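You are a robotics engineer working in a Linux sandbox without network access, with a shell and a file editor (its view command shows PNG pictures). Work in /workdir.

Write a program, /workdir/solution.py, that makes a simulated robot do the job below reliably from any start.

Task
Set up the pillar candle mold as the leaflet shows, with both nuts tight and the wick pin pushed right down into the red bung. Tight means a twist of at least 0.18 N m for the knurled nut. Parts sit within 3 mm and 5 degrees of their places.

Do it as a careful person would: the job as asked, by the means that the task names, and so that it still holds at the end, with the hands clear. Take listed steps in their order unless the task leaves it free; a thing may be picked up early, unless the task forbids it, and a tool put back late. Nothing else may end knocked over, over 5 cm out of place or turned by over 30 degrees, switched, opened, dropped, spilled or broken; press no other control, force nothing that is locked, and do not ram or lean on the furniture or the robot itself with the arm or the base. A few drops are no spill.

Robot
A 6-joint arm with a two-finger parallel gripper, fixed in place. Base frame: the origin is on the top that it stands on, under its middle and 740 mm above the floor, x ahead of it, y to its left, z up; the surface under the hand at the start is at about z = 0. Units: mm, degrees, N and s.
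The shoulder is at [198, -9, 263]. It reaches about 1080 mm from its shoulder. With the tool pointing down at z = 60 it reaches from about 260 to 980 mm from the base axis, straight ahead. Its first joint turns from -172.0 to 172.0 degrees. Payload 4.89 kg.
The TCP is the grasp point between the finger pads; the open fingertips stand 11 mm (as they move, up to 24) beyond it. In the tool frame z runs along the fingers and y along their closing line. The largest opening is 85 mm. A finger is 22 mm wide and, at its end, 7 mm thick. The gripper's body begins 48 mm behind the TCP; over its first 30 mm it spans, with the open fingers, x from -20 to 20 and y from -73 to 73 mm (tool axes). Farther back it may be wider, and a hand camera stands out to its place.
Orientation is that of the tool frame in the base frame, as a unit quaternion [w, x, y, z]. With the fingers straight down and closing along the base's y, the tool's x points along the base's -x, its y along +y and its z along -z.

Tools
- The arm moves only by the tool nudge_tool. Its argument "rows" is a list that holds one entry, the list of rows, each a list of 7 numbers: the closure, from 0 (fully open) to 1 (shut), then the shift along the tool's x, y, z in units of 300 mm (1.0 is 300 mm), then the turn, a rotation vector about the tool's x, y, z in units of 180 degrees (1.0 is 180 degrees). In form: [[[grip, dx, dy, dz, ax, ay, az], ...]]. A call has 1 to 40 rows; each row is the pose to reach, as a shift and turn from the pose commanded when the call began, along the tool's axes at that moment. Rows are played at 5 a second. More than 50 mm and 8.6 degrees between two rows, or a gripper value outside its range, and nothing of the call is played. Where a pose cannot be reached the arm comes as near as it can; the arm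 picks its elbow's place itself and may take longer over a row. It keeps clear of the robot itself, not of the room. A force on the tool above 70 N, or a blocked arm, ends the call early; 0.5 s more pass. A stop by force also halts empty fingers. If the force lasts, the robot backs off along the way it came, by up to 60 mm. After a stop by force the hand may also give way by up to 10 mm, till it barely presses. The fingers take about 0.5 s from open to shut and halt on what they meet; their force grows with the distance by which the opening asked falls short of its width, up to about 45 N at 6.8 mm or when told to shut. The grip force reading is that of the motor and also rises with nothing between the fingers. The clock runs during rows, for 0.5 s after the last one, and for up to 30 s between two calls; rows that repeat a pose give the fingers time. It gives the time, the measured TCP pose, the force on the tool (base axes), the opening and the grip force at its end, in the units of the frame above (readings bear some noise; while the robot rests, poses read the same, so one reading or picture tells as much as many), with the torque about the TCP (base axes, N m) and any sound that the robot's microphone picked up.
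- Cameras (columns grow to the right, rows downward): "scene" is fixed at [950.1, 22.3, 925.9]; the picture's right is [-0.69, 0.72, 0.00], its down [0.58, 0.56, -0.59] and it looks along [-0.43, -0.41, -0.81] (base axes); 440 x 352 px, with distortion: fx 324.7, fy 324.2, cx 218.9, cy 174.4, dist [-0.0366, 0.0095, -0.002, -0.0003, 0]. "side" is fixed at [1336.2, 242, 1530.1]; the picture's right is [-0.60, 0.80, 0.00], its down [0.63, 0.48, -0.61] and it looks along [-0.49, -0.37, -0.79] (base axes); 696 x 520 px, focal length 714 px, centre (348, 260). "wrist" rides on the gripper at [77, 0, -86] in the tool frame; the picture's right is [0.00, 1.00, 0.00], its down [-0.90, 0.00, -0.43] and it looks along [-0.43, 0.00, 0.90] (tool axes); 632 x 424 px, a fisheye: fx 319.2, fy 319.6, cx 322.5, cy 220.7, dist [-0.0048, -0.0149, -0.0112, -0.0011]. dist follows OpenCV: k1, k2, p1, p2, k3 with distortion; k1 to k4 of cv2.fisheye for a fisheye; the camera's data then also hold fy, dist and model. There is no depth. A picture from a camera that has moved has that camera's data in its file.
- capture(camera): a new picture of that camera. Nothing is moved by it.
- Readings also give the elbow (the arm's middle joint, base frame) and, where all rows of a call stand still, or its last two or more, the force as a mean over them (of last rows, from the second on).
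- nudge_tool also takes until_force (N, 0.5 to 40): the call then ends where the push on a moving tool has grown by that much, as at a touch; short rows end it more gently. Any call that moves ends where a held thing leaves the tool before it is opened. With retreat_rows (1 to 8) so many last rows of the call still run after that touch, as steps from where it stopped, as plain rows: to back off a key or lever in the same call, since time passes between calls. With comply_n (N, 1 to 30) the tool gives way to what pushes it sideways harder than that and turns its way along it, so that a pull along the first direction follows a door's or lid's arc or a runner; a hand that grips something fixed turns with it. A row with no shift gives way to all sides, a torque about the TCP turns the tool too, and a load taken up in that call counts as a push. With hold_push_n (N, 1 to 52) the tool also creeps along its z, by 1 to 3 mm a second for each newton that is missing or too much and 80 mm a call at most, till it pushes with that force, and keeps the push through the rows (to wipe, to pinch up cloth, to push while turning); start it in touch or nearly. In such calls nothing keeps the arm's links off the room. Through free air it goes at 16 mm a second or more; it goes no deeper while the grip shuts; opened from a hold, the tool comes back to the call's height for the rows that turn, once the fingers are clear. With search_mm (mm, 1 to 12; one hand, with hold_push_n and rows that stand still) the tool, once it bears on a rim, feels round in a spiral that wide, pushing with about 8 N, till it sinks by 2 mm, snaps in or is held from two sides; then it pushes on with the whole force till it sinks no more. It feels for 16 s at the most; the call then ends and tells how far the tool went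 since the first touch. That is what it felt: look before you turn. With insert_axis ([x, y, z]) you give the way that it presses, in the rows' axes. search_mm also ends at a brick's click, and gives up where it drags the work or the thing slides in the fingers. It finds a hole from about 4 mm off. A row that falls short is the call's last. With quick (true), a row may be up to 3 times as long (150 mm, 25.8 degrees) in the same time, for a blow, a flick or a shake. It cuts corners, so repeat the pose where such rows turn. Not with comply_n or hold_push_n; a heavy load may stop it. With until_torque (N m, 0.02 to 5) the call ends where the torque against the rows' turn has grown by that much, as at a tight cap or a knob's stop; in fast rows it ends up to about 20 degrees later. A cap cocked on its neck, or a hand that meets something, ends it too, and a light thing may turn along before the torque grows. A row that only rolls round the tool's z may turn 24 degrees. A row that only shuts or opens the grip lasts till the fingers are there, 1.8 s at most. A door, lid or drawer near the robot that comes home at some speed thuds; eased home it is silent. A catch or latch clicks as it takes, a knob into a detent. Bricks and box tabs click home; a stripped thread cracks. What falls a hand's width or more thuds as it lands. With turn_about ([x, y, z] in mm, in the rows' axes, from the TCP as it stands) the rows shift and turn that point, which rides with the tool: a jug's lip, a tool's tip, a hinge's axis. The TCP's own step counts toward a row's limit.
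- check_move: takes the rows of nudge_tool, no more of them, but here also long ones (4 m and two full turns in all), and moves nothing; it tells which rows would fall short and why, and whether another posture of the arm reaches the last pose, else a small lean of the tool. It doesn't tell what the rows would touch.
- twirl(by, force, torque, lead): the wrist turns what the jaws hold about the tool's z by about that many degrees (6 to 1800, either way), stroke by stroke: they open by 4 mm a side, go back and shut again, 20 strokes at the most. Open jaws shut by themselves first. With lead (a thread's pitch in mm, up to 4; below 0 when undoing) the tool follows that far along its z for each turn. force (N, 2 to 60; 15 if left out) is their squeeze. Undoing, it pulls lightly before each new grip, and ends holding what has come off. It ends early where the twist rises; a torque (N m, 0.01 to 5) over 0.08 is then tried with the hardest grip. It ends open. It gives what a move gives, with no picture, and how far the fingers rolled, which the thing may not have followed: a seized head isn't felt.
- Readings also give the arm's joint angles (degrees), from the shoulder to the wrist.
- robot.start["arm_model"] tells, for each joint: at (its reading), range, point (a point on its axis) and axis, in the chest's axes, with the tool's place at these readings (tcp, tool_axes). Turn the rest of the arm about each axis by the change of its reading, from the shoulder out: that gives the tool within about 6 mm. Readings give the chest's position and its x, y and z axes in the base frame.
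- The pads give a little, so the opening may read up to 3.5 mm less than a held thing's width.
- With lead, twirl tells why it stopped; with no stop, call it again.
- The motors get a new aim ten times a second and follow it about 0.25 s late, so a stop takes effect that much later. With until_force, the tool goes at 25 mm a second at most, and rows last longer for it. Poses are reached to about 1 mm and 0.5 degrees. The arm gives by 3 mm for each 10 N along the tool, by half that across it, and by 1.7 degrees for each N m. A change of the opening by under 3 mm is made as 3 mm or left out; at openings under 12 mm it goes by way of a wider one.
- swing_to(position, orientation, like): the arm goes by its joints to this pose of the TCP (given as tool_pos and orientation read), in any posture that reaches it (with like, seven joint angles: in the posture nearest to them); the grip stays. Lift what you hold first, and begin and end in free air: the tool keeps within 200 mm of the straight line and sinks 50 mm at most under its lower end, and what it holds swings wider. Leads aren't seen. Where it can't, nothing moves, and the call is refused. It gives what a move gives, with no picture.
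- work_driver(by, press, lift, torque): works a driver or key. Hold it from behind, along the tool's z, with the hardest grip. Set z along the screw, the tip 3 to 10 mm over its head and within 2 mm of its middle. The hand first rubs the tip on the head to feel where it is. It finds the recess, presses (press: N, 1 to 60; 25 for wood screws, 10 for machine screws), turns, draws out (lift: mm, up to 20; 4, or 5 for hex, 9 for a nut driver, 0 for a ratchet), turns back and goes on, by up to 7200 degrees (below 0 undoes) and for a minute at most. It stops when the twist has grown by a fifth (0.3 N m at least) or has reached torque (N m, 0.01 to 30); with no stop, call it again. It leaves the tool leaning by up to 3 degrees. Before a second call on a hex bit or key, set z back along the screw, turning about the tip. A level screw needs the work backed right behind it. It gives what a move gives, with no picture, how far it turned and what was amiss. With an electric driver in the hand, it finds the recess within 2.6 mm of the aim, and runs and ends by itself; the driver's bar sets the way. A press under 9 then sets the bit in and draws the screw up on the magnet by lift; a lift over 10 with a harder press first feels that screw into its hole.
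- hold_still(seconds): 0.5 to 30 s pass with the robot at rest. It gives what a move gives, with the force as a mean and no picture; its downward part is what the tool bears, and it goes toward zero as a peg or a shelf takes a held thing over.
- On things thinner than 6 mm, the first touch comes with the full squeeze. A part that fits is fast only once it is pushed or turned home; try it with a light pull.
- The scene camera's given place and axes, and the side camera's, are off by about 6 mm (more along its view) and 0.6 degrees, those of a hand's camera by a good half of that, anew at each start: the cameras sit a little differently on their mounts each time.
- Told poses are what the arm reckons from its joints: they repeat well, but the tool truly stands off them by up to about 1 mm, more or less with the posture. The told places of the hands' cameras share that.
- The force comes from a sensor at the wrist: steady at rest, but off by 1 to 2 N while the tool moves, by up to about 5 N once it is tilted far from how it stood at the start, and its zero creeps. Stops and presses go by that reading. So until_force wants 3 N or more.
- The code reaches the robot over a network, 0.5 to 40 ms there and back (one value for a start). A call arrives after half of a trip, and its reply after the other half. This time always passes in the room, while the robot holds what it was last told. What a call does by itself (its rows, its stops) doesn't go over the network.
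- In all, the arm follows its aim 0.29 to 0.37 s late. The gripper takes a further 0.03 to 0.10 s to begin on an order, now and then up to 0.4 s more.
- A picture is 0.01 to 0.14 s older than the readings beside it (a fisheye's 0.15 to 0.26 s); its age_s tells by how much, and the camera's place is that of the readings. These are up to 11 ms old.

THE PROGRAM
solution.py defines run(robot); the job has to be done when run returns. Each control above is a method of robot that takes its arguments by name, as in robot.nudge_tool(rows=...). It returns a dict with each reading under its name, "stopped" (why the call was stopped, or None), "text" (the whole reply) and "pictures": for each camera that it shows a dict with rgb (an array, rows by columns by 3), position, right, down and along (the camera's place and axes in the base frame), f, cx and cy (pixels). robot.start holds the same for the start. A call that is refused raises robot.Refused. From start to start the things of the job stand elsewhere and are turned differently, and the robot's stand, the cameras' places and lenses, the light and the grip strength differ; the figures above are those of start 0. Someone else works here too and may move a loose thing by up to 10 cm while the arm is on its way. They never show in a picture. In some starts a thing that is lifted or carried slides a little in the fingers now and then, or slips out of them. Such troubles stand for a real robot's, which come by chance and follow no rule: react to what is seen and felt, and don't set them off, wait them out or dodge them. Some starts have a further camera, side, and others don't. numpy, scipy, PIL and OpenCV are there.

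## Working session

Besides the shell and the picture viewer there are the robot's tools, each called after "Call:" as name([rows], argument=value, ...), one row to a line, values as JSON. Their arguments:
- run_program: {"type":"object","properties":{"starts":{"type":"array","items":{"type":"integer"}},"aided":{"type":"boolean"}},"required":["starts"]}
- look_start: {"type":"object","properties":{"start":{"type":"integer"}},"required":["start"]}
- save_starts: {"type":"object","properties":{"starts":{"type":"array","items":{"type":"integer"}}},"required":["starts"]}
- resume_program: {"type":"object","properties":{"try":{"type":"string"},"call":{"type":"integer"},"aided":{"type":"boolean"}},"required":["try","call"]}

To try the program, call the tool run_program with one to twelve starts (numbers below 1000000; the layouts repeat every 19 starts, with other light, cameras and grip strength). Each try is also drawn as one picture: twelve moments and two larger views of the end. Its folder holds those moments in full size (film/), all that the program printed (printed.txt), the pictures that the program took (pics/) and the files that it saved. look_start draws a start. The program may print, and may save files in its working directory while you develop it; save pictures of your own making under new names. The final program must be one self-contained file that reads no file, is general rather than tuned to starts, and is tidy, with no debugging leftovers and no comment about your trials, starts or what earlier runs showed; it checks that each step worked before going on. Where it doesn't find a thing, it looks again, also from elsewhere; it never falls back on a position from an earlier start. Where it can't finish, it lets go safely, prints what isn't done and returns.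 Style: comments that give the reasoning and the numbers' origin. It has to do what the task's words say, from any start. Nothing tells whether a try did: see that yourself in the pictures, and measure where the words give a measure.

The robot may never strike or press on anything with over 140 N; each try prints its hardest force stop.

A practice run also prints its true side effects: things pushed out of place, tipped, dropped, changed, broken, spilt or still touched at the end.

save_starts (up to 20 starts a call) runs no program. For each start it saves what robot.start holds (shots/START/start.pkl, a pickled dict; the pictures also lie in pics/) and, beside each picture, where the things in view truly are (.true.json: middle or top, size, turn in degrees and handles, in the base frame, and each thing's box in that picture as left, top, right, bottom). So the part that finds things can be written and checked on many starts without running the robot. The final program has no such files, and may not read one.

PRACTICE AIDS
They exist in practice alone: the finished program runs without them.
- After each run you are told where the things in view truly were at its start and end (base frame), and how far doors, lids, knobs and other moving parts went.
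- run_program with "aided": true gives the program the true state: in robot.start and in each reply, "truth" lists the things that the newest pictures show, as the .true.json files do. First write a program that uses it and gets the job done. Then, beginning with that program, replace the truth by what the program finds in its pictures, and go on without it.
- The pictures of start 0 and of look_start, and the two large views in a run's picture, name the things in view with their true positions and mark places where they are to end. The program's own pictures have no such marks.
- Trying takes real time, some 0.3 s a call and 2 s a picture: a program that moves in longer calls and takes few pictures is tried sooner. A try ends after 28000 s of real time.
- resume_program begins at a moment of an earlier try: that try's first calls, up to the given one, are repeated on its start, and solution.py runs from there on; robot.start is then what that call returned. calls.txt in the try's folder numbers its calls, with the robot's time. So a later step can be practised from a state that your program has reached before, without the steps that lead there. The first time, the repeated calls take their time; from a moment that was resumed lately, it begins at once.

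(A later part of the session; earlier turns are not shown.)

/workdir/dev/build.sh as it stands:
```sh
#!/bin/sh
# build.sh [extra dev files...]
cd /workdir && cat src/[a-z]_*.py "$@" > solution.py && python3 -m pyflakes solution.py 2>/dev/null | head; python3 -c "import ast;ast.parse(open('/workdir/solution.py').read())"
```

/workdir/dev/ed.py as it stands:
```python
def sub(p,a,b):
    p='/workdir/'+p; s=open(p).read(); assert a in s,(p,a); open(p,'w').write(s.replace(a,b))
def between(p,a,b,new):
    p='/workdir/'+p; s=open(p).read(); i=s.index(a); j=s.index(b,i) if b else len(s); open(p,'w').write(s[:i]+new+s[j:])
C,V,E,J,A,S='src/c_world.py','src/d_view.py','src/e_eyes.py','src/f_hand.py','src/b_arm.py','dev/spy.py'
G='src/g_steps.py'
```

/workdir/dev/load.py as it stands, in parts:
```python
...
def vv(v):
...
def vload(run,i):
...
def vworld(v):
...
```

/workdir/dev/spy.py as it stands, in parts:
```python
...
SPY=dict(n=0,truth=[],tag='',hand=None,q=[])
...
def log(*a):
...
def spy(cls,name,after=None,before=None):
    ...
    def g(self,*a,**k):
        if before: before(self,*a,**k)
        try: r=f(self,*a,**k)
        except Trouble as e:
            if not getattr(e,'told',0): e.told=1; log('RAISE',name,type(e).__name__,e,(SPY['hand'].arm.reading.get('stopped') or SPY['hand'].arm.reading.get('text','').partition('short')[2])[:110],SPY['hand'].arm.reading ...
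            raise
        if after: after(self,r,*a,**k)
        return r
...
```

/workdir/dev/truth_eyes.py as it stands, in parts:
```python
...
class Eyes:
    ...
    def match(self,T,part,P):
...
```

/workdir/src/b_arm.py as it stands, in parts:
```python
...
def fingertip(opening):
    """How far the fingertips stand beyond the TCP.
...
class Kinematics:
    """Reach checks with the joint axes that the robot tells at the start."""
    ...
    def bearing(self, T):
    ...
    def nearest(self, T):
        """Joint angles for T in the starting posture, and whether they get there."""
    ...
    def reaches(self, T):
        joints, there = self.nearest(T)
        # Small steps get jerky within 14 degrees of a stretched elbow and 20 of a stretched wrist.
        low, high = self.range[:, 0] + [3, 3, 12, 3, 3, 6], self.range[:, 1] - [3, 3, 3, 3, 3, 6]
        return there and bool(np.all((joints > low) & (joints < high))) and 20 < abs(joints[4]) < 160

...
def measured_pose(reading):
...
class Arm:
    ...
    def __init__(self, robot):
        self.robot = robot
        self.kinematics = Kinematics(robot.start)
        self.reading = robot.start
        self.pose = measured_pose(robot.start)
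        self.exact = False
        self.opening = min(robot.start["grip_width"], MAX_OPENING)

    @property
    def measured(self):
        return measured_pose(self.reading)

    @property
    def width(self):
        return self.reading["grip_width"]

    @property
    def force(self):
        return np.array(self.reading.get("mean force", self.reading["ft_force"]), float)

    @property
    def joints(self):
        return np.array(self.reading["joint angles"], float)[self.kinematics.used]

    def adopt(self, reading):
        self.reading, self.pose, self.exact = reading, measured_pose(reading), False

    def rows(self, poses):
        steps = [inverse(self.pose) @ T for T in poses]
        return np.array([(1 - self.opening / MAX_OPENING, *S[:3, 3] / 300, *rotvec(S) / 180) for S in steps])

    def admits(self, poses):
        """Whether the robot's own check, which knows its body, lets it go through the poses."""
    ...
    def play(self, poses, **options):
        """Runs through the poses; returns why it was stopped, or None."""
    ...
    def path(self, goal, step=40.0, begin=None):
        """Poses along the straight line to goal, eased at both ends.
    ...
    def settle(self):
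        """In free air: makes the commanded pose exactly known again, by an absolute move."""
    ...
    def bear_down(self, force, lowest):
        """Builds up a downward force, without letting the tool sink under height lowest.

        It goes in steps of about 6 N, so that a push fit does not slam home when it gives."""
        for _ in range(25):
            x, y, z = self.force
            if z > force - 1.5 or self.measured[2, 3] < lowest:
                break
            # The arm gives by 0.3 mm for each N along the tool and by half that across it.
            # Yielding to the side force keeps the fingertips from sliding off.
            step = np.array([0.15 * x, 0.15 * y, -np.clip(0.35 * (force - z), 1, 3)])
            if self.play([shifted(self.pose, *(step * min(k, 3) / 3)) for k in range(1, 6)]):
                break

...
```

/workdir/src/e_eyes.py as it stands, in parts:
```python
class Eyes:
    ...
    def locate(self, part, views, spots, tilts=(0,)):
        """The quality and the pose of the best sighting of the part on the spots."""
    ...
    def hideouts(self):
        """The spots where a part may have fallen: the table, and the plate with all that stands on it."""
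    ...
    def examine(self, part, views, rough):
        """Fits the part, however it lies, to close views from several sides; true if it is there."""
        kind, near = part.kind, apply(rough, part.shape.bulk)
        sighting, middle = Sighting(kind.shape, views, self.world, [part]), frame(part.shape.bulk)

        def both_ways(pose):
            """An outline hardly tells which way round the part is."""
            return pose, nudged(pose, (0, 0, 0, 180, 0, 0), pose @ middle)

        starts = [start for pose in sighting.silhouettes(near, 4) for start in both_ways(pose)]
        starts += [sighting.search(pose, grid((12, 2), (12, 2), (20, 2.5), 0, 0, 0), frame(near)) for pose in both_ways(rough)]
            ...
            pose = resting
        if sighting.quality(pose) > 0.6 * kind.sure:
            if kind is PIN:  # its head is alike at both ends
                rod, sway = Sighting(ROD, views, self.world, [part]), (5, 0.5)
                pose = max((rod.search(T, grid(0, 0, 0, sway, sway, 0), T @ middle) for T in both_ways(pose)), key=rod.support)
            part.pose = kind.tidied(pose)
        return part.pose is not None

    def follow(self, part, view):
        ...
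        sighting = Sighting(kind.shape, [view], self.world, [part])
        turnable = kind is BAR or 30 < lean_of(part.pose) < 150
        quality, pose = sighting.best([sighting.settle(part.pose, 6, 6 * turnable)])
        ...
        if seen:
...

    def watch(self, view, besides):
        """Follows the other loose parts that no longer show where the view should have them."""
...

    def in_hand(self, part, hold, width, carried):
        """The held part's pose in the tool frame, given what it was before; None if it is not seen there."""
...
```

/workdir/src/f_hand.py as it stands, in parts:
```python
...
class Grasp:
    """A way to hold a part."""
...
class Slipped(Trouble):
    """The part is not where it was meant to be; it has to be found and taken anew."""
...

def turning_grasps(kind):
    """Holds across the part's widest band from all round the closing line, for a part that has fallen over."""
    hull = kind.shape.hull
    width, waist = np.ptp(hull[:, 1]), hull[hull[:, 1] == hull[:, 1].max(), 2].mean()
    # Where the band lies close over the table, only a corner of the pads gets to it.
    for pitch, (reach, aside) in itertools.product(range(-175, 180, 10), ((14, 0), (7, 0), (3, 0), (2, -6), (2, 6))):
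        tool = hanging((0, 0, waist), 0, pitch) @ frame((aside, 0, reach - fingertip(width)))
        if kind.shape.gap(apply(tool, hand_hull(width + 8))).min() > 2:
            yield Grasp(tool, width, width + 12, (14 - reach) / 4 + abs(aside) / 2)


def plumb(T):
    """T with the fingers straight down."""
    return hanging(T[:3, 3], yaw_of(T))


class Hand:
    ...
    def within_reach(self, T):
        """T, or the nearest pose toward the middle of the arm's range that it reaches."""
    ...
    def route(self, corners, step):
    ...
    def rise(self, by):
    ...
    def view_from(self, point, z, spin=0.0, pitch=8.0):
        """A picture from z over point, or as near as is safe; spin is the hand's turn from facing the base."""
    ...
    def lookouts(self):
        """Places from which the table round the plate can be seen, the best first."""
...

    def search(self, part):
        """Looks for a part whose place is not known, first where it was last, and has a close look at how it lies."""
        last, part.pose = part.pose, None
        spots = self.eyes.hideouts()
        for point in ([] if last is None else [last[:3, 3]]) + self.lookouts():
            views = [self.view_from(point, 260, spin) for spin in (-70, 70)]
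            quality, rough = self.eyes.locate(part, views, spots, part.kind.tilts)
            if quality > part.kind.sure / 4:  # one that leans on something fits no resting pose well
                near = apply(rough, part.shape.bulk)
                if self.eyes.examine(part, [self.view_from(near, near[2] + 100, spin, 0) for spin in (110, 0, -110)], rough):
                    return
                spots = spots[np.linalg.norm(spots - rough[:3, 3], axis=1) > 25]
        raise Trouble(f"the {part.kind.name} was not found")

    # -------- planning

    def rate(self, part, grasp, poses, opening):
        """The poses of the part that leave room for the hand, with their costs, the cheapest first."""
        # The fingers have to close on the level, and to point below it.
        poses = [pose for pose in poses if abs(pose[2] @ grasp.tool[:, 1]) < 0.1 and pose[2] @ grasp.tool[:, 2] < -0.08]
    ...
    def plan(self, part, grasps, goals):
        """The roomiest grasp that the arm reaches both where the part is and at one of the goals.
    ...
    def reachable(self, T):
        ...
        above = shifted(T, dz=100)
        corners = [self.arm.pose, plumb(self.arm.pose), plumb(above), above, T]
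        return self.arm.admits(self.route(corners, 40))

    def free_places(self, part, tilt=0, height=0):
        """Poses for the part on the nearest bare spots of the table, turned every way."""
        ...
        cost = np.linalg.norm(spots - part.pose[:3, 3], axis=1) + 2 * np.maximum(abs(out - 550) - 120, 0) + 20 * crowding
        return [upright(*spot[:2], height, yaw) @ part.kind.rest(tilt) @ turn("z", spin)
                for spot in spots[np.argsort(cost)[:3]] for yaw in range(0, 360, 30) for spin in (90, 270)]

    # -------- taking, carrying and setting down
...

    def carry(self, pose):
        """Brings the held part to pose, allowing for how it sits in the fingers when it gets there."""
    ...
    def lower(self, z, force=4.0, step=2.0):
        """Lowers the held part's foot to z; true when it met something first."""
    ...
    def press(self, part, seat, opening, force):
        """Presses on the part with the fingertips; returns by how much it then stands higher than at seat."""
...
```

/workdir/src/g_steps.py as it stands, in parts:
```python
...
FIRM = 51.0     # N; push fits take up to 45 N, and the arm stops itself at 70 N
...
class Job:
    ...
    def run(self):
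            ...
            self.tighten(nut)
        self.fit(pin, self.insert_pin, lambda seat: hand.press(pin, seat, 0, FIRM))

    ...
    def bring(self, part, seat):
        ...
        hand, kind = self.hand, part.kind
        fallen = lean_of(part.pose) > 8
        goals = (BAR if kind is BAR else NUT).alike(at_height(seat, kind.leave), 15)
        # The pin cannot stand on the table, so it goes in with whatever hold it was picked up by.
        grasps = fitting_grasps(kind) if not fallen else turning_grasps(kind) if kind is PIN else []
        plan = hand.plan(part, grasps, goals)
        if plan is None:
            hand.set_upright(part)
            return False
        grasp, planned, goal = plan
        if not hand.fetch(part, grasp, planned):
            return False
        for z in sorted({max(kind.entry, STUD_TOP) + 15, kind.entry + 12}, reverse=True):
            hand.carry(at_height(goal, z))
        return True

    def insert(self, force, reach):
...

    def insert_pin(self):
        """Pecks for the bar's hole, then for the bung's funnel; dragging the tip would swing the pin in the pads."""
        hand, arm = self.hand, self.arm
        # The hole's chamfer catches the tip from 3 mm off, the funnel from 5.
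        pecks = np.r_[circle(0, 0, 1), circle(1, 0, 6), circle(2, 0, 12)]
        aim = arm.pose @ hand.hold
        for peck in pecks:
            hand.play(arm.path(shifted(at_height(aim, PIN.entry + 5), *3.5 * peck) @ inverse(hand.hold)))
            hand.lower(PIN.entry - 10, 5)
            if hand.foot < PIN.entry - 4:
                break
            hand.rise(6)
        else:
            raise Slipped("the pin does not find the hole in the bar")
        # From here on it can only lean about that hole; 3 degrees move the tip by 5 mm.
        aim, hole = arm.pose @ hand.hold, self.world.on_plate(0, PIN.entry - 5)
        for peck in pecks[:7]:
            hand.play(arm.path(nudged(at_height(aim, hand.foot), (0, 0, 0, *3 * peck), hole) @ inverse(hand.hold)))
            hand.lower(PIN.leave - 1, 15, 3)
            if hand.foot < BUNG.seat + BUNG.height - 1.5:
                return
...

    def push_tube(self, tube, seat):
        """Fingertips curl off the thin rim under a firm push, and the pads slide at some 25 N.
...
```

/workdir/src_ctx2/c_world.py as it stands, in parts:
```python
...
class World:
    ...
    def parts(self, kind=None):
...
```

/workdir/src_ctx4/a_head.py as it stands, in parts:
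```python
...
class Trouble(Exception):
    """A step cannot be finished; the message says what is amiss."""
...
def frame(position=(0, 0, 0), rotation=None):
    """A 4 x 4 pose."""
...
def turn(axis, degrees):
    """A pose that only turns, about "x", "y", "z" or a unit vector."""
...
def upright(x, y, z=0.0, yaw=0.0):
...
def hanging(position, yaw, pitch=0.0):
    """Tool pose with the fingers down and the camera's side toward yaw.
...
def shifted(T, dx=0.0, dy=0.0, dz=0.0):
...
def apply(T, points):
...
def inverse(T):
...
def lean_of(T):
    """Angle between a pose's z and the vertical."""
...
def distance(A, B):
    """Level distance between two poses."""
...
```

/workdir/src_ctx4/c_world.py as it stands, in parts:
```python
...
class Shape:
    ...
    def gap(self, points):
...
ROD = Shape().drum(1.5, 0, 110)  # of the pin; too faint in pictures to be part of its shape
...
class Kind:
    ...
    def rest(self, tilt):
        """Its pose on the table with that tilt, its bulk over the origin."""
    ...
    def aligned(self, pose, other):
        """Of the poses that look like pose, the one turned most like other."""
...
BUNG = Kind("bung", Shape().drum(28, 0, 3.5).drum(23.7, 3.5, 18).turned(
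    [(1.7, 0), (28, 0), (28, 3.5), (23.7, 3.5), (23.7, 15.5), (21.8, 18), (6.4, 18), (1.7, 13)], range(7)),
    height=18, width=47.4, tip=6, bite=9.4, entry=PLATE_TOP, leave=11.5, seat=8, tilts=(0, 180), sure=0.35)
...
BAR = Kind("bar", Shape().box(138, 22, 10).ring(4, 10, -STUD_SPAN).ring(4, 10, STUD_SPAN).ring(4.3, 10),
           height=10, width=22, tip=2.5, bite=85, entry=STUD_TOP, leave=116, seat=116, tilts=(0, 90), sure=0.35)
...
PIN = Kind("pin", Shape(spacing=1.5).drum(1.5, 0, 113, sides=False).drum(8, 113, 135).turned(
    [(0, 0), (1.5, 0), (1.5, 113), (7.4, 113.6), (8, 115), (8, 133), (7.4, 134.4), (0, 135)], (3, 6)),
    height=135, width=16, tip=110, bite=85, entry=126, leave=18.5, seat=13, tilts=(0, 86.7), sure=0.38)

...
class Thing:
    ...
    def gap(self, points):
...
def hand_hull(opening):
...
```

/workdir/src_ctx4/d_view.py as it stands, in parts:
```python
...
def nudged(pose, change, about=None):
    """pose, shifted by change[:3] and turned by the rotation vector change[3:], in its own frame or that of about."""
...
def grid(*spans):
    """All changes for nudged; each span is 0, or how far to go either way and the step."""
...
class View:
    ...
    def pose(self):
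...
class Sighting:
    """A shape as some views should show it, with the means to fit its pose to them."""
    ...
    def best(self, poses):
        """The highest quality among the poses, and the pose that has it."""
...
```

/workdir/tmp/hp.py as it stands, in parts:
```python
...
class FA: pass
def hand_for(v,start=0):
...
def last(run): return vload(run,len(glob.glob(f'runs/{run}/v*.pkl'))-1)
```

```bash
cd /workdir; python3 - <<'E'
exec(open('dev/ed.py').read())
between(G,'''    def insert_pin(self):''','''    def push_tube''','''    def insert_pin(self):
        """Pushes the pin through the bar, which grips it with up to 15 N, and into the bung's funnel.

        Its head is known well, but not how far it has swung in the pads. So after a miss the hand is
        swung about the head: 2 degrees move the tip by 4 mm, and the bar's countersink is 8 mm wide."""
        hand, arm = self.hand, self.arm
        tool, aim = arm.pose, arm.pose @ hand.hold
        head = frame(apply(aim, PIN.shape.bulk), tool[:3, :3])
        for swing in (0, 2, -2, 4, -4, 6, -6, 8, -8):
            hand.play(arm.path(nudged(tool, (0, 0, 0, 0, swing, 0), head)))
            hand.hold = inverse(arm.pose) @ aim
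            # The arm gives by up to 8 mm under that grip, so the aims lie deeper than the tip has to get.
            if not hand.lower(PIN.entry - 20, 24, 1.5):
                hand.lower(PIN.leave - 1, 12, 4)
                if hand.foot < BUNG.seat + BUNG.height - 1.5:
                    return
            hand.rise(tool[2, 3] - arm.pose[2, 3])
        raise Slipped("the pin does not go in")

''')
sub(C,"height=135, width=16, tip=110, bite=85, entry=126, leave=18.5,","height=135, width=16, tip=113, bite=85, entry=126, leave=14,")
sub(J,'''        corners = [self.arm.pose, plumb(self.arm.pose), plumb(above), above, T]
        return self.arm.admits(self.route(corners, 40))
''','''        across = [self.within_reach(plumb(pose)) for pose in (self.arm.pose, above)]
        return self.arm.admits(self.route([self.arm.pose, *across, above, T], 40))
''')
between(J,'''    def search(self''','''    # -------- planning''','''    def search(self, part):
        """Looks for a part whose place is not known, first where it was last, and has a close look at how it lies."""
        last, part.pose = part.pose, None
        spots = self.eyes.hideouts()
        for point in ([] if last is None else [last[:3, 3]]) + 2 * self.lookouts():
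            with contextlib.suppress(Blocked):
                views = [self.view_from(point, 260, spin) for spin in (-70, 70)]
                # Only what lies round the lookout is seen well enough from both sides.
                nearby = spots[np.linalg.norm(spots[:, :2] - point[:2], axis=1) < 330]
                quality, rough = self.eyes.locate(part, views, nearby, part.kind.tilts)
                if quality > part.kind.sure / 4:  # one that leans on something fits no resting pose well
                    near = apply(rough, part.shape.bulk)
                    spots = spots[np.linalg.norm(spots - rough[:3, 3], axis=1) > 25]
                    views = [self.view_from(near, near[2] + 100, spin, 0) for spin in (110, 0, -110)]
                    if self.eyes.examine(part, views, rough):
                        return
        raise Trouble(f"the {part.kind.name} was not found")

''')
sub(J,"+ 2 * self.lookouts():","+ self.lookouts():")
sub(A,'''within 14 degrees of a stretched elbow and 20 of a stretched wrist.
        low, high = self.range[:, 0] + [3, 3, 12, 3, 3, 6]''','''within 20 degrees of a stretched elbow or wrist.
        low, high = self.range[:, 0] + [3, 3, 18, 3, 3, 6]''')
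sub(S,"SPY['hand'].arm.reading.get('text','').partition('short')[2])[:110]","' '.join(l for l in SPY['hand'].arm.reading.get('text','').splitlines() if 'short' in l))[:170]")
E
cat > tmp/t5.py <<'E'
exec(open('tmp/hp.py').read())
v=last('026_start400'); print(v['tag'], v['arm']['tool_pos'])
s=pickle.load(open('shots/400/start.pkl','rb')); K=Kinematics(s)
for sp in (110,0,-110): 
    T=hanging((-22,-473,230),K.bearing(frame((-22,-473)))+180+sp); print(K.nearest(T))
W=vworld(v); print(W.plate.pose[:3,3], v['outline'].min(0), v['outline'].max(0))
cv2.imwrite('tmp/a.png',v['pic']['rgb'][:,:,::-1])
E
python3 tmp/t5.py; tail -4 runs/026_start400/calls.txt; tail -5 runs/026_start400/log.txt | cut -c1-150
```

```text
fit/search/view_from [538.6, -153.1, 260.6]
(array([-116.05,    4.47,  118.71,  123.12,   90.01, -126.2 ]), np.True_)
(array([-116.07,    4.42,  118.78,  123.19,   89.94,  -16.21]), np.True_)
(array([-116.01,    4.44,  118.77,  123.24,   90.01,   93.84]), np.True_)
[ 599.96 -333.46    0.  ] [ -96.58 -729.01] [1303.42   86.99]
617 927.8 s nudge_tool
618 927.8 s capture
619 933.5 s nudge_tool
620 934.7 s nudge_tool
 899 RAISE insert_pin Slipped the pin does not find the hole in the bar  None [ 591.8 -333.9  266.8]
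 915 !set_down [ 540.  -153.5    6. ] 0
 934 RAISE travel Blocked the arm did not get to [ -22. -473.  230.]  by 6.0 mm and 0.0 degrees)
joints allow a turn about the tool's z of: [300.0, -50.0]
chest position: [0.0, 0. None [  -7.  -464.1  260.1]
```

View /workdir/tmp/a.png

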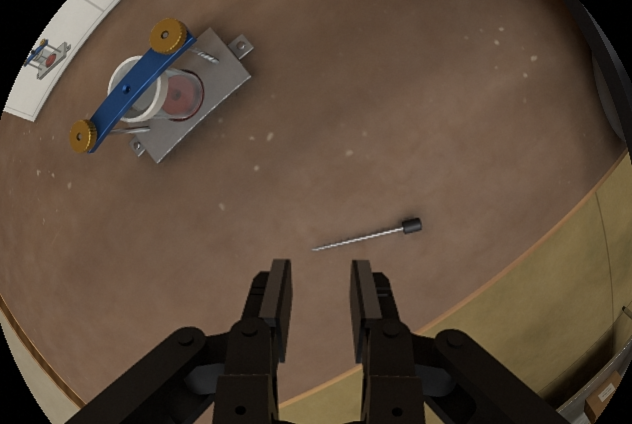

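```bash
cd /workdir; sed -i "s/^SAB_KINDS=([^)]*)/SAB_KINDS=('pin',)/" dev/sab.py; echo "Job.tighten=lambda s,n:None" >> dev/sab.py; dev/build.sh dev/spy.py dev/sab.py
```

```text
(no output)
```

Call:
run_program(starts=[404,405,400,2,3,7,9,13], aided=true)

```text
start 404: the program ran to its end; ended at 1076 s after 641 calls; force stops 0; side effects: none; picture: runs/030_start404/film.png
truly, at the start (base frame, mm): silicone bung middle [508.0, -227.0, 9.0], turned 178.0 degrees; clear mold tube middle [588.0, -313.0, 45.0], turned 100.0 degrees; pouring collar middle [722.0, -308.0, 11.0], turned -160.0 degrees; clamp bar middle [167.0, -261.0, 5.0], turned 53.0 degrees; wick pin middle [201.0, -415.0, 73.0], turned 180.0 degrees; knurled nut middle [291.0, -243.0, 8.0], turned 33.0 degrees; knurled nut middle [270.0, -369.0, 8.0], turned -172.0 degrees; leaflet middle [399.0, -555.0, 133.0], turned -180.0 degrees
truly, at the end (base frame, mm): silicone bung middle [400.0, -333.0, 19.0], turned 163.0 degrees; clear mold tube middle [404.0, -329.0, 60.0], turned 101.0 degrees; pouring collar middle [408.0, -324.0, 108.0], turned 177.0 degrees; clamp bar middle [401.0, -334.0, 127.0], turned 180.0 degrees; wick pin middle [488.0, -418.0, 27.0], turned 19.0 degrees; knurled nut middle [344.0, -334.0, 140.0], turned 36.0 degrees; knurled nut middle [456.0, -334.0, 140.0], turned -118.0 degrees; leaflet middle [399.0, -555.0, 133.0], turned -180.0 degrees
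Not done: the pin could not be fitted. Still to be fitted: pin.

start 405: the program ran to its end; ended at 857 s after 1161 calls; force stops 0; side effects: none; picture: runs/030_start405/film.png
truly, at the start (base frame, mm): silicone bung middle [427.0, -218.0, 9.0], turned -89.0 degrees; clear mold tube middle [627.0, -164.0, 45.0], turned 141.0 degrees; pouring collar middle [525.0, -298.0, 11.0], turned -179.0 degrees; clamp bar middle [657.0, -436.0, 5.0], turned 163.0 degrees; wick pin middle [788.0, -343.0, 73.0], turned -45.0 degrees; knurled nut middle [665.0, -335.0, 8.0], turned -165.0 degrees; knurled nut middle [826.0, -542.0, 8.0], turned -7.0 degrees
truly, at the end (base frame, mm): silicone bung middle [590.0, -259.0, 17.0], turned -150.0 degrees; clear mold tube middle [590.0, -259.0, 57.0], turned 131.0 degrees; pouring collar middle [590.0, -259.0, 105.0], turned 121.0 degrees; clamp bar middle [589.0, -259.0, 121.0], turned 135.0 degrees; wick pin middle [589.0, -259.0, 81.0], turned 50.0 degrees; knurled nut middle [629.0, -298.0, 140.0], turned 40.0 degrees; knurled nut middle [550.0, -219.0, 140.0], turned -8.0 degrees; leaflet middle [750.0, -56.0, 133.0], turned -50.0 degrees

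start 400: the program ran to its end; ended at 1075 s after 1285 calls; force stops 0; side effects: none; picture: runs/030_start400/film.png
truly, at the start (base frame, mm): silicone bung middle [699.0, -200.0, 9.0], turned -80.0 degrees; clear mold tube middle [640.0, -454.0, 45.0], turned 30.0 degrees; pouring collar middle [842.0, -253.0, 11.0], turned -167.0 degrees; clamp bar middle [470.0, -231.0, 5.0], turned 169.0 degrees; wick pin middle [401.0, -415.0, 73.0], turned 180.0 degrees; knurled nut middle [341.0, -375.0, 8.0], turned 70.0 degrees; knurled nut middle [333.0, -251.0, 8.0], turned 162.0 degrees; short cream pillar candle middle [33.0, -652.0, 30.0], turned 165.0 degrees
truly, at the end (base frame, mm): silicone bung middle [599.0, -334.0, 19.0], turned -106.0 degrees; clear mold tube middle [596.0, -332.0, 59.0], turned 40.0 degrees; pouring collar middle [592.0, -330.0, 107.0], turned -179.0 degrees; clamp bar middle [600.0, -334.0, 125.0], turned 180.0 degrees; wick pin middle [568.0, -299.0, 112.0], turned -30.0 degrees; knurled nut middle [544.0, -334.0, 140.0], turned 39.0 degrees; knurled nut middle [656.0, -334.0, 141.0], turned 171.0 degrees; leaflet middle [619.0, -622.0, 133.0], turned -180.0 degrees
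Not done: the pin could not be fitted. Still to be fitted: pin.

start 2: the program ran to its end; ended at 658 s after 601 calls; force stops 0; side effects: none; picture: runs/030_start2/film.png
truly, at the start (base frame, mm): silicone bung middle [548.0, -70.0, 9.0], turned -20.0 degrees; clear mold tube middle [667.0, -114.0, 45.0], turned 156.0 degrees; pouring collar middle [797.0, -244.0, 11.0], turned 112.0 degrees; clamp bar middle [363.0, -104.0, 5.0], turned 61.0 degrees; wick pin middle [301.0, -315.0, 73.0], turned 180.0 degrees; knurled nut middle [334.0, -216.0, 8.0], turned -23.0 degrees; knurled nut middle [273.0, -364.0, 8.0], turned 56.0 degrees; leaflet middle [550.0, -470.0, 133.0], turned 173.0 degrees
truly, at the end (base frame, mm): silicone bung middle [500.0, -233.0, 17.0], turned -58.0 degrees; clear mold tube middle [499.0, -233.0, 57.0], turned 139.0 degrees; pouring collar middle [499.0, -233.0, 105.0], turned 102.0 degrees; clamp bar middle [500.0, -234.0, 121.0], turned 0.0 degrees; wick pin middle [500.0, -233.0, 81.0], turned -121.0 degrees; knurled nut middle [556.0, -234.0, 140.0], turned 172.0 degrees; knurled nut middle [444.0, -234.0, 140.0], turned 105.0 degrees; leaflet middle [550.0, -470.0, 133.0], turned 173.0 degrees

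start 3: the program ran to its end; ended at 533 s after 469 calls; force stops 0; side effects: none; picture: runs/030_start3/film.png
truly, at the start (base frame, mm): silicone bung middle [743.0, -201.0, 9.0], turned 111.0 degrees; clear mold tube middle [500.0, -300.0, 45.0], turned 6.0 degrees; pouring collar middle [730.0, -304.0, 11.0], turned -133.0 degrees; clamp bar middle [569.0, -90.0, 5.0], turned -21.0 degrees; wick pin middle [401.0, -315.0, 73.0], turned 180.0 degrees; knurled nut middle [387.0, -240.0, 8.0], turned 112.0 degrees; knurled nut middle [335.0, -283.0, 8.0], turned 140.0 degrees; short cream pillar candle middle [33.0, -552.0, 30.0], turned 165.0 degrees; leaflet middle [580.0, -524.0, 133.0], turned 179.0 degrees
truly, at the end (base frame, mm): silicone bung middle [600.0, -234.0, 17.0], turned 76.0 degrees; clear mold tube middle [600.0, -234.0, 57.0], turned 56.0 degrees; pouring collar middle [600.0, -233.0, 105.0], turned -153.0 degrees; clamp bar middle [600.0, -234.0, 121.0], turned 0.0 degrees; wick pin middle [600.0, -234.0, 81.0], turned -8.0 degrees; knurled nut middle [656.0, -234.0, 140.0], turned 96.0 degrees; knurled nut middle [544.0, -234.0, 140.0], turned -83.0 degrees; leaflet middle [580.0, -524.0, 133.0], turned 179.0 degrees

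start 7: the program ran to its end; ended at 591 s after 549 calls; force stops 0; side effects: none; picture: runs/030_start7/film.png
truly, at the start (base frame, mm): silicone bung middle [684.0, -245.0, 9.0], turned 20.0 degrees; clear mold tube middle [863.0, -401.0, 45.0], turned -29.0 degrees; pouring collar middle [813.0, -237.0, 11.0], turned -134.0 degrees; clamp bar middle [582.0, -164.0, 5.0], turned 174.0 degrees; wick pin middle [401.0, -415.0, 73.0], turned 180.0 degrees; knurled nut middle [451.0, -345.0, 8.0], turned -95.0 degrees; knurled nut middle [318.0, -395.0, 8.0], turned -162.0 degrees; short cream pillar candle middle [33.0, -652.0, 30.0], turned 165.0 degrees
truly, at the end (base frame, mm): silicone bung middle [600.0, -334.0, 17.0], turned 45.0 degrees; clear mold tube middle [600.0, -334.0, 57.0], turned -28.0 degrees; pouring collar middle [599.0, -334.0, 105.0], turned -143.0 degrees; clamp bar middle [600.0, -333.0, 121.0], turned -180.0 degrees; wick pin middle [600.0, -334.0, 81.0], turned 60.0 degrees; knurled nut middle [544.0, -334.0, 140.0], turned -144.0 degrees; knurled nut middle [656.0, -334.0, 140.0], turned -143.0 degrees; leaflet middle [536.0, -581.0, 133.0], turned 169.0 degrees

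start 9: the program ran to its end; ended at 325 s after 269 calls; force stops 0; side effects: none; picture: runs/030_start9/film.png
truly, at the start (base frame, mm): silicone bung middle [733.0, -187.0, 9.0], turned 103.0 degrees; clear mold tube middle [563.0, -408.0, 45.0], turned 167.0 degrees; pouring collar middle [768.0, -300.0, 11.0], turned 173.0 degrees; clamp bar middle [557.0, -217.0, 5.0], turned 154.0 degrees; wick pin middle [401.0, -415.0, 73.0], turned 180.0 degrees; knurled nut middle [433.0, -219.0, 8.0], turned 145.0 degrees; knurled nut middle [412.0, -318.0, 8.0], turned -175.0 degrees; leaflet middle [525.0, -611.0, 133.0], turned 177.0 degrees
truly, at the end (base frame, mm): silicone bung middle [600.0, -334.0, 17.0], turned 168.0 degrees; clear mold tube middle [600.0, -334.0, 57.0], turned 177.0 degrees; pouring collar middle [600.0, -335.0, 105.0], turned 162.0 degrees; clamp bar middle [600.0, -335.0, 121.0], turned 180.0 degrees; wick pin middle [423.0, -444.0, 5.0], turned -11.0 degrees; knurled nut middle [544.0, -334.0, 140.0], turned 144.0 degrees; knurled nut middle [656.0, -334.0, 140.0], turned -164.0 degrees; leaflet middle [525.0, -611.0, 133.0], turned 177.0 degrees
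Not done: there is no room to take the pin. Still to be fitted: pin.

start 13: the program ran to its end; ended at 340 s after 264 calls; force stops 0; side effects: none; picture: runs/030_start13/film.png
truly, at the start (base frame, mm): silicone bung middle [184.0, -433.0, 9.0], turned 113.0 degrees; clear mold tube middle [483.0, -345.0, 45.0], turned -146.0 degrees; pouring collar middle [361.0, -364.0, 11.0], turned -126.0 degrees; clamp bar middle [151.0, -601.0, 5.0], turned 146.0 degrees; wick pin middle [415.0, -799.0, 73.0], turned -90.0 degrees; knurled nut middle [416.0, -714.0, 8.0], turned 96.0 degrees; knurled nut middle [250.0, -913.0, 8.0], turned -171.0 degrees
truly, at the end (base frame, mm): silicone bung middle [334.0, -600.0, 17.0], turned 138.0 degrees; clear mold tube middle [334.0, -600.0, 57.0], turned -164.0 degrees; pouring collar middle [333.0, -600.0, 105.0], turned -136.0 degrees; clamp bar middle [334.0, -600.0, 121.0], turned 90.0 degrees; wick pin middle [401.0, -695.0, 5.0], turned -148.0 degrees; knurled nut middle [334.0, -544.0, 140.0], turned 128.0 degrees; knurled nut middle [334.0, -656.0, 140.0], turned -151.0 degrees; leaflet middle [573.0, -653.0, 133.0], turned -91.0 degrees
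Not done: there is no room to take the pin. Still to be fitted: pin.
```

```bash
cd /workdir; cat > dev/pinlog.sh <<'E'
for r in "$@"; do echo == $r; awk '/plan pin/{f=1} f' runs/$r/log.txt | grep -vE "refused|^chest|^joints" | sed 's/  */ /g; s/\[ /\[/g; s/ \]/\]/g' | awk '
$2=="lower"{printf "%s%.0f ", substr($4,1,1), $6; next}
$2=="follow"{if($4!="True") printf "nofollow "; next}
$2=="in_hand"{ if ($4=="NONE") printf "ihNONE "; else {match($0,/d \[.*/); printf "(%s %s) ", $4, substr($0,RSTART+2,60)}; next}
$2=="plan"{printf "\n  %s plan %s/%s ", $1,$7,$8; next}
$2=="!examine"{match($0,/rough.*/); printf "\n  ex %s %s %s", $4,$5, substr($0,RSTART+6,75); next}
$2=="RAISE"{printf "{%s} ", substr($0,index($0,$5),38); next}
{printf "%s ", substr($0,index($0,$2),44)}' | cut -c1-420; echo; done
E
sh dev/pinlog.sh 030_start404 030_start2 030_start3 030_start7 030_start405 | head -70
```

```text
== 030_start404

  318 plan 0,/0) (v45 [-0.5 0.4 0.] 0.00 err[-1.8 0.5 -0.2] tilt1/0) {the pin was lost or caught on the way } 
  ex True v50 [404.2 -416.5 8.6] 87 q 0.44 0.66 err[0.5 0.7 0.4] tilt87/87 1.2s
  363 plan 32,/55) 
  376 plan 28,/28) (v55 [0.4 -0.5 0.2] -0.00 err[-99.5 -0.3 -53.2] tilt87/87) {the pin was lost or caught on the way } 
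  ex True v60 [490.9 -363.6 8.6] 87 q 0.32 0.65 err[-0.1 -0.5 0.9] tilt107/108 1.3s!set_down rake 
  ex False v65 [370. -258.5 8.6] 87 1.0s
  ex True v70 [491.9 -365.3 8.6] 87 q 0.41 0.73 err[-0.3 -0.7 -0.7] tilt107/107 1.3s!set_down rake 
  ex False v75 [369.9 -259.1 8.6] 87 0.9s
  ex False v82 [141.9 -20.7 130.1] 0 0.7s
  ex True v87 [486.5 -357.3 24.6] 87 q 0.27 0.68 err[-0.2 -0.7 -0.] tilt107/107 1.4s!set_down rake 
  ex False v92 [489.3 -362.9 8.6] 87 1.3s
  ex True v97 [491.7 -365.4 8.6] 87 q 0.33 0.73 err[0.2 -0.9 -1.7] tilt107/106 1.3s!set_down rake 
  ex True v102 [493.1 -364.2 8.6] 87 q 0.37 0.71 err[-0.1 -0.8 -0.5] tilt107/107 1.6s!set_down rake 
  ex False v107 [369.2 -259.1 8.6] 87 0.9s
  ex True v112 [491.8 -365.2 8.6] 87 q 0.40 0.74 err[-0. -0.8 0.1] tilt107/107 1.3s!set_down rake 
  ex True v117 [494.9 -361.5 8.6] 87 q 0.40 0.73 err[0.1 -0.6 0.3] tilt107/108 1.4s!set_down rake 
  ex False v122 [370.7 -258.6 8.6] 87 0.9s
  ex True v127 [491.7 -365.3 8.6] 87 q 0.34 0.73 err[-0. -0.7 0.] tilt107/108 1.2s!set_down rake 
  ex False v132 [369.6 -258.7 8.6] 87 0.9s
  ex True v137 [491.7 -365.3 8.6] 87 q 0.36 0.73 err[0.1 -0.7 -0.8] tilt107/107 1.3s!set_down rake 
  ex False v142 [369.4 -259.3 8.6] 87 1.3s
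  ex True v147 [491.9 -365.1 8.6] 87 q 0.41 0.74 err[0.1 -0.7 -1.2] tilt107/107 1.5s{the pin could not be fitted None [492.} 

== 030_start2

  515 plan 0,/0) (v77 [0.6 0.9 -0.] -0.00 err[-2.2 1.1 -0.8] tilt1/0) {the pin was lost or caught on the way } 
  ex False v82 [174.9 -489.2 130.1] 0 0.7s
  ex True v87 [455. -306. 38.6] 87 q 0.38 0.65 err[2. 0.4 2.] tilt87/88 1.3s
  586 plan 23,/65) (v90 [-1.1 -0.2 0.5] 0.00 err[-4. 0.6 1.2] tilt87/88) (v91 [0.5 0.6 1.1] 0.00 err[-3.9 1.1 1.3] tilt1/0) (v92 [0.1 0.3 0.2] 0.00 err[-3. 2. 2.1] tilt1/0) F109 F15 bear 51.00 from 5.25 to -1.25 [-3.6 4.7 49.7 press pin over -0.55 v93 err[1.1 -1. -0.5] t DONE 

== 030_start3

  310 plan 0,/0) (v48 [-1. -0.7 0.] 0.00 err[-2.5 -1.6 -0.7] tilt1/0) {the pin was lost or caught on the way } 
  ex True v57 [463. -393.5 8.6] 87 q 0.36 0.62 err[-0.4 -2.6 0.4] tilt87/87 1.2s
  378 plan 32,/55) ihNONE {the pin could not be taken None [472.6} 
  ex False v67 [568.3 -308.7 122.6] 87 1.2s
  ex True v72 [462.5 -394. 8.6] 87 q 0.36 0.62 err[0.2 -2.5 0.4] tilt87/87 1.3s
  459 plan 32,/55) (v75 [-0.4 0.7 0.2] -0.00 err[-0.7 3.2 1.2] tilt87/87) (v76 [-0.2 -0.4 -0.3] 0.00 err[-1.7 1.3 0.2] tilt1/0) (v77 [0. -0.1 0.] -0.00 err[-1.4 1. 0.6] tilt1/0) F109 F16 bear 51.00 from 5.05 to -0.95 [-1.7 2.2 51.8 press pin over 0.45 v78 err[0.6 -2.3 -0.5] t DONE 

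== 030_start7

  301 plan 0,/0) (v45 [-0.2 0.4 -0.] 0.00 err[-0.9 -0.3 -0.4] tilt1/0) {the pin was lost or caught on the way } 
  ex True v50 [551.4 -441.1 8.6] 87 q 0.34 0.60 err[1.9 0.5 0.4] tilt87/87 1.0s
  344 plan 22,/65) nofollow {the pin is not where it was None [538.} 
  ex True v56 [550.4 -439.7 8.6] 87 q 0.34 0.60 err[1.6 0.5 0.4] tilt87/87 1.2s
  376 plan 22,/65) nofollow {the pin is not where it was None [538.} 
  ex True v62 [550.6 -439.6 8.6] 87 q 0.36 0.61 err[1.8 0.1 0.4] tilt87/87 1.1s
  408 plan 22,/65) (v65 [0.1 -0. 0.] 0.00 err[0.9 0.7 1.3] tilt87/87) (v66 [-2.8 0.4 2.7] -2.60 err[-0.3 1.3 1.2] tilt1/3) (v67 [-0.4 1.1 0.7] 0.00 err[-1.2 2.3 1.8] tilt4/0) T118 T116 F117 T69 F106 F13 press pin over -3.85 v68 err[-132.2 169.6 75 
  ex True v73 [682.6 -482.7 8.6] 87 q 0.31 0.54 err[1. -1. 0.4] tilt87/87 1.3s
  505 plan 22,/65) (v76 [-0.4 0.2 0.1] 0.00 err[-1.8 -0.1 1.5] tilt87/87) (v77 [0.6 0.8 1.3] -0.00 err[-2.1 1.5 2.] tilt1/0) (v78 [-0.1 -0.1 -0.2] -0.00 err[-1.6 1.3 2.7] tilt1/0) T118 F111 F19 bear 51.00 from 13.65 to -0.95 [-3.2 2.2 50. press pin over -0.15 v79 err[0.8 -0.4 -0.5]  DONE 

== 030_start405

  286 plan 0,/0) (v45 [-0.5 1.8 -0.] 0.00 err[1.1 2.1 -0.6] tilt1/0) {the pin was lost or caught on the way } 
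  ex True v50 [870.6 -389.9 8.6] 87 q 0.52 0.70 err[-0.4 -0. 1.] tilt118/119 1.3s
  327 plan 6,/38) ihNONE {the pin could not be taken None [866.6} 
  ex True v58 [870.8 -388.5 8.6] 87 q 0.52 0.70 err[-1. 0.3 0.7] tilt118/119 1.2s
  373 plan 6,/38) (v61 [-1.5 0. 0.2] -0.00 err[-0.8 0.1 -0.6] tilt119/119) !set_down [542.3 -376.4 3.5] 87 
  ex True v66 [651.5 -434.6 8.6] 87 q 0.40 0.69 err[-1.2 0.7 0.4] tilt87/87 1.2s
  430 plan 32,/55) (v69 [-0.1 0.8 -0.1] 0.00 err[0.6 1.6 1.2] tilt88/87) (v70 [3. 1. -6.3] 2.00 err[2.6 2.7 -4.5] tilt1/2) (v71 [0.2 0. -0.4] -0.00 err[2.6 2.3 -4.7] tilt2/0) T124 F108 T21 bear 51.00 from 12.05 to 11.05 [-3.2 2.1 50. press pin over 11.85 v72 err[2.6 0.7 -12.5]  
  ex True v77 [592.9 -255. 146.1] 0 q 0.51 0.77 err[5.1 3.3 112.9] tilt7/180 0.9s
  531 plan 55,/38) nofollow {the pin is not where it was None [575.} 
  ex True v84 [593.3 -254.6 146.1] 0 q 0.40 0.68 err[14.5 2.2 112.2] tilt7/170 1.2s
  577 plan 46,/38) (v87 [2.5 0.8 -2.7] 0.00 err[-86.3 2. -73.2] tilt7/170) {the pin was lost or caught on the way } 
  ex True v92 [583.5 -224. 160.1] 0 q 0.68 0.83 err[-1.6 -1.2 -0.3] tilt9/10 1.6s
  636 plan 6,/5) (v95 [2. 1. -0.2] -0.00 err[0.2 -0.3 -0.] tilt10/10) (v96 [-0.6 0.2 -0.1] -0.00 err[-2.5 -1.2 -0.7] tilt4/0) (v97 [-0.2 -0.1 -0.] -0.00 err[-2.6 -1.3 -0.7] tilt4/0) F115 T81 F107 T79 F106 T79 F107 T77 F106 T78 F106 T74 F106 T78 F106 T73 F105 T78 {the pin does not go in None [589.3 -25} !set_down [409.6 -258.3 6.] 0 
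  ex True v102 [512.9 -315.1 8.6] 87 q 0.41 0.69 err[-1. 0.7 0.4] tilt87/87 1.3s
  788 plan 62,/25) (v105 [0.5 1.2 0.9] 0.00 err[0.1 1.4 2.] tilt87/87) (v106 [-1.8 0.6 0.8] -0.00 err[-2. 1.7 2.4] tilt1/0) (v107 [0.4 -0.1 -0.2] -0.00 err[-1.6 1.2 2.4] tilt1/0) F109 F16 bear 51.00 from 3.65 to -1.45 [-0.8 2. 50.3] press pin over -0.35 v108 err[0.6 0.7 -0.5]  DONE 
```

```bash
cd /workdir; sh dev/pinlog.sh 030_start400 | cut -c1-330 | head -8; grep -h "follow pin False" runs/030*/log.txt | sed 's/  */ /g' | cut -c1-100; cat > tmp/t2.py <<'E'
exec(open('tmp/hp.py').read())
ims=[]
for run in ('030_start9','030_start13','030_start404'):
    v=last(run); ims.append(cv2.resize(v['pic']['rgb'][40:400,136:496,::-1],(330,330)))
cv2.imwrite('tmp/a.png',np.hstack(ims))
E
python3 tmp/t2.py
```

```text
== 030_start400

  330 plan 0,/0) (v53 [0.4 0.1 -0.] -0.00 err[-0.9 0.1 -0.5] tilt1/0) {the pin was lost or caught on the way } 
  ex True v58 [543.5 -483.7 8.6] 87 q 0.38 0.67 err[0.5 0.9 0.4] tilt87/87 1.2s
  373 plan 22,/65) 
  384 plan 12,/75) (v62 [-0.3 0.5 -0.1] 0.00 err[109.6 0.4 22.1] tilt87/87) (v63 [0.5 -1.5 -1.9] -0.00 err[110.1 -1. 20.6] tilt173/0) (v64 [0.3 -0.2 -1.] -0.00 err[110.4 -0.9 18.8] tilt173/0) F106 F15 bear 51.00 from 40.15 to 39.85 [-1.7 0.4 51. press pin over 40.35 v65 err[1.9 -3.6 -132.5 
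  ex True v70 [582.8 -347.9 202.1] 0 q 0.38 0.74 err[-4.9 -2.5 -10.1] tilt177/178 1.3s
  469 plan 56,/38) nofollow {the pin is not where it was thud [568.} 
 488 follow pin False v71 q=0.00,0.00 moved 0.0 err[-11.9 115.5 259.9] tilt93/178
 803 follow pin False v108 q=0.19,0.00 moved 0.0 err[ 0.4 0.7 -0.1] tilt59/59
 839 follow pin False v115 q=0.18,0.00 moved 0.0 err[-0. 0.2 -0.6] tilt59/58
 978 follow pin False v142 q=0.19,0.00 moved 0.0 err[ 0.4 0.5 -0.1] tilt59/59
1012 follow pin False v148 q=0.13,0.00 moved 0.0 err[-5.1 3.4 11.4] tilt59/71
1048 follow pin False v155 q=0.20,0.00 moved 0.0 err[ 0.7 1.4 -0.1] tilt59/59
 550 follow pin False v79 q=0.00,0.00 moved 0.0 err[ 4.3 3.6 112.9] tilt7/180
 350 follow pin False v51 q=0.21,0.15 moved 0.0 err[1.9 0.5 0.4] tilt87/87
 382 follow pin False v57 q=0.22,0.14 moved 0.0 err[1.6 0.5 0.4] tilt87/87
```

View /workdir/tmp/a.png

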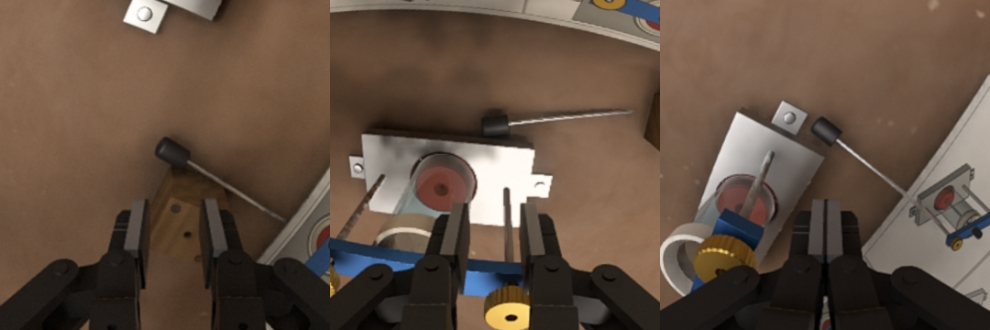

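```bash
cd /workdir; python3 - <<'E'
exec(open('dev/ed.py').read())
between(G,'''    def insert_pin(self):''','''    def push_tube''','''    def insert_pin(self):
        """Feels for the bar's countersink, then pushes the pin through the bar and into the bung's funnel.

        Its head is known well, but not how far it has swung in the pads. So the hand is swung about the head
        between light pecks: 3 degrees move the tip by 6.5 mm, and the countersink is 8 mm wide and 3 mm deep."""
        hand, arm = self.hand, self.arm
        tool, aim, feet = arm.pose, arm.pose @ hand.hold, {}
        head = frame(apply(aim, PIN.shape.bulk), tool[:3, :3])

        def swing_to(degrees):
            hand.play(arm.path(nudged(tool, (0, 0, 0, 0, degrees, 0), head)))
            hand.hold = inverse(arm.pose) @ aim

        for swing in (0, 3, -3, 6, -6, 9, -9):
            swing_to(swing)
            if hand.lower(PIN.entry - 10, 5):
                feet[swing] = hand.foot
            hand.rise(tool[2, 3] - arm.pose[2, 3])
            if feet and max(feet.values()) - min(feet.values()) > 1.5:
                break
        else:
            raise Slipped("the pin does not find the hole in the bar")
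        swing_to(min(feet, key=feet.get))
        # The hole grips it with some 15 N, under which the arm gives by up to 8 mm.
        if hand.lower(PIN.entry - 20, 26, 1.5) and hand.foot > PIN.entry - 10:
            hand.rise(30)
            raise Slipped("the pin sticks in the bar")
        hand.lower(PIN.leave - 1, 12, 4)

    def push_pin(self, pin, seat):
        """The pin may have slid back between the pads as far as the palm, so it is felt for from 50 mm higher."""
        self.hand.rise(50)
        pin.pose = shifted(pin.pose, dz=50)
        return self.hand.press(pin, seat, 0, FIRM)

''')
sub(G,"lambda seat: hand.press(pin, seat, 0, FIRM))","lambda seat: self.push_pin(pin, seat))")
sub(A,"for _ in range(25):\n            x, y, z","for _ in range(40):\n            x, y, z")
between(J,'''def turning_grasps''','''def plumb''','''def turning_grasps(kind):
    """Holds across the part's widest band from all round the closing line, for a part that has fallen over."""
    hull = kind.shape.hull
    bands = [(np.ptp(hull[:, 1]), hull[hull[:, 1] == hull[:, 1].max(), 2].mean(), 0)]
    if kind is PIN:  # where its head lies against something, it can still be moved by the rod
        bands += [(3, waist, 20) for waist in (85, 65, 45)]
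    # Where the band lies close over the table, only a corner of the pads gets to it.
    depths = ((14, 0), (7, 0), (3, 0), (2, -6), (2, 6))
    for (width, waist, cost), pitch, (reach, aside) in itertools.product(bands, range(-175, 180, 10), depths):
        tool = hanging((0, 0, waist), 0, pitch) @ frame((aside, 0, reach - fingertip(width)))
        if kind.shape.gap(apply(tool, hand_hull(width + 8))).min() > 2:
            yield Grasp(tool, width, width + 12, cost + (14 - reach) / 4 + abs(aside) / 2)


''')
sub(J,'''        return [upright(*spot[:2], height, yaw) @ part.kind.rest(tilt) @ turn("z", spin)
                for spot in spots[np.argsort(cost)[:3]] for yaw in range(0, 360, 30) for spin in (90, 270)]
''','''        poses = [upright(*spot[:2], height, yaw) @ part.kind.rest(tilt) @ turn("z", spin)
                 for spot in spots[np.argsort(cost)[:3]] for yaw in range(0, 360, 30) for spin in (90, 270)]
        return [pose for pose in poses if self.world.gap(apply(pose, part.shape.hull), [part]).min() > 25]
''')
between(J,'''    @property
    def gripping''','''    def carry''','''    @property
    def gripping(self):
        """The pads give up to 3.5 mm, the bung's rubber some more."""
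        width = self.grasp.width
        return max(width - (8.5 if self.held.kind is BUNG else 5), 1) < self.arm.width < width + 2

    def check_hold(self, carried=True):
        """Measures how the part sits in the fingers; false if it is not there.

        Just after taking it, the opening is proof enough, as a leaning hand may hide it."""
        if not self.gripping:
            return False
        hold = self.eyes.in_hand(self.held, self.hold, self.grasp.width, carried)
        self.hold = self.hold if hold is None else hold
        return hold is not None or not carried

''')
between(E,'''        turnable = kind is BAR''','''    def watch(''','''        fallen = lean_of(part.pose) > 8
        # The pin's head alone tells too little of the way that its rod points.
        turnable = kind is BAR or (30 < lean_of(part.pose) < 150 and kind is not PIN)
        quality, pose = sighting.best([sighting.settle(part.pose, 6, 6 * turnable)])
        if not fallen:  # someone may move a thing by up to 100 mm
            moved = self.locate(part, [view], self.spots(part.pose[:3, 3], 130, 3))
            if moved[0] > quality + 0.05:
                quality, pose = moved[0], kind.aligned(moved[1], part.pose)
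        # Less proof is asked where it is expected, and least where it has just been examined.
        seen = quality > kind.sure * (1 if distance(pose, part.pose) > 8 else 0.3 if fallen else 0.6)
        if seen:
            part.pose = pose
        return seen

''')
sub(E,'''            if kind is PIN:  # its head is alike at both ends
                rod, sway = Sighting(ROD, views, self.world, [part]), (5, 0.5)
                pose = max((rod.search(T, grid(0, 0, 0, sway, sway, 0), T @ middle) for T in both_ways(pose)), key=rod.support)
''','''            if kind is PIN:  # its head is alike at both ends, but it cannot stand on it
                rod, sway = Sighting(ROD, views, self.world, [part]), (8, 0.5)
                ways = [T for T in both_ways(pose) if lean_of(T) < 150]
                pose = max((rod.search(T, grid(0, 0, 0, sway, sway, 0), T @ middle) for T in ways), key=rod.support)
''')
E
cat > tmp/t1.py <<'E'
exec(open('tmp/hp.py').read())
for run,st in (('030_start9',9),('030_start13',13),('030_start404',404),('024_start7',7),('022_start0',0)):
    v=last(run); h=hand_for(v,st); part=h.world.parts[6]; h.arm=FA(); h.arm.pose=measured_pose(v['arm']); h.arm.admits=lambda p:True; h.arm.path=lambda g,s,b:[g]; part.pose=None
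    vs=[vload(run,k) for k in range(len(glob.glob(f'runs/{run}/v*.pkl'))-5,len(glob.glob(f'runs/{run}/v*.pkl')))]; ws=[vv(x) for x in vs]
    t=[t for t in v['truth'] if t['name']=='wick pin'][0]
    sp=h.eyes.hideouts(); sp=sp[np.linalg.norm(sp[:,:2]-t['centre'][:2],axis=1)<100]
    q,rough=h.eyes.locate(part,ws[:2],sp,part.kind.tilts); h.eyes.examine(part,ws[2:],rough)
    if part.pose is None: print(run,'none'); continue
    grasps=list(turning_grasps(part.kind)); t0=time.time(); p=h.plan(part,grasps,h.free_places(part,86.7,2))
    print(run,round(lean_of(part.pose)),t['tilt'],apply(part.pose,(0,0,67.5))-t['centre'],p and (p[0].cost,p[0].tool[2,3].round(),round(180-lean_of(p[1]@p[0].tool)),round(180-lean_of(p[2]@p[0].tool))),round(time.time()-t0,1))
E
python3 tmp/t1.py
```

```text
030_start9 87 87 [-0.08 -1.41  0.38] (26.0, np.float64(41.0), 2, 2) 0.9
030_start13 87 87 [-0.73 -0.74  0.38] (26.0, np.float64(49.0), 8, 8) 1.2
030_start404 107 107 [ 0.07 -0.67 -1.17] (22.75, np.float64(43.0), 12, 8) 1.7
024_start7 87 87 [0.87 0.11 0.38] (22.75, np.float64(67.0), 2, 2) 0.8
022_start0 87 87 [-1.17  0.91  0.38] None 0.8
```

```bash
cd /workdir; sed -i '/^Job.screw=/d;/^Job.tighten=/d' dev/sab.py; dev/build.sh dev/spy.py dev/sab.py
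```

```text
(no output)
```

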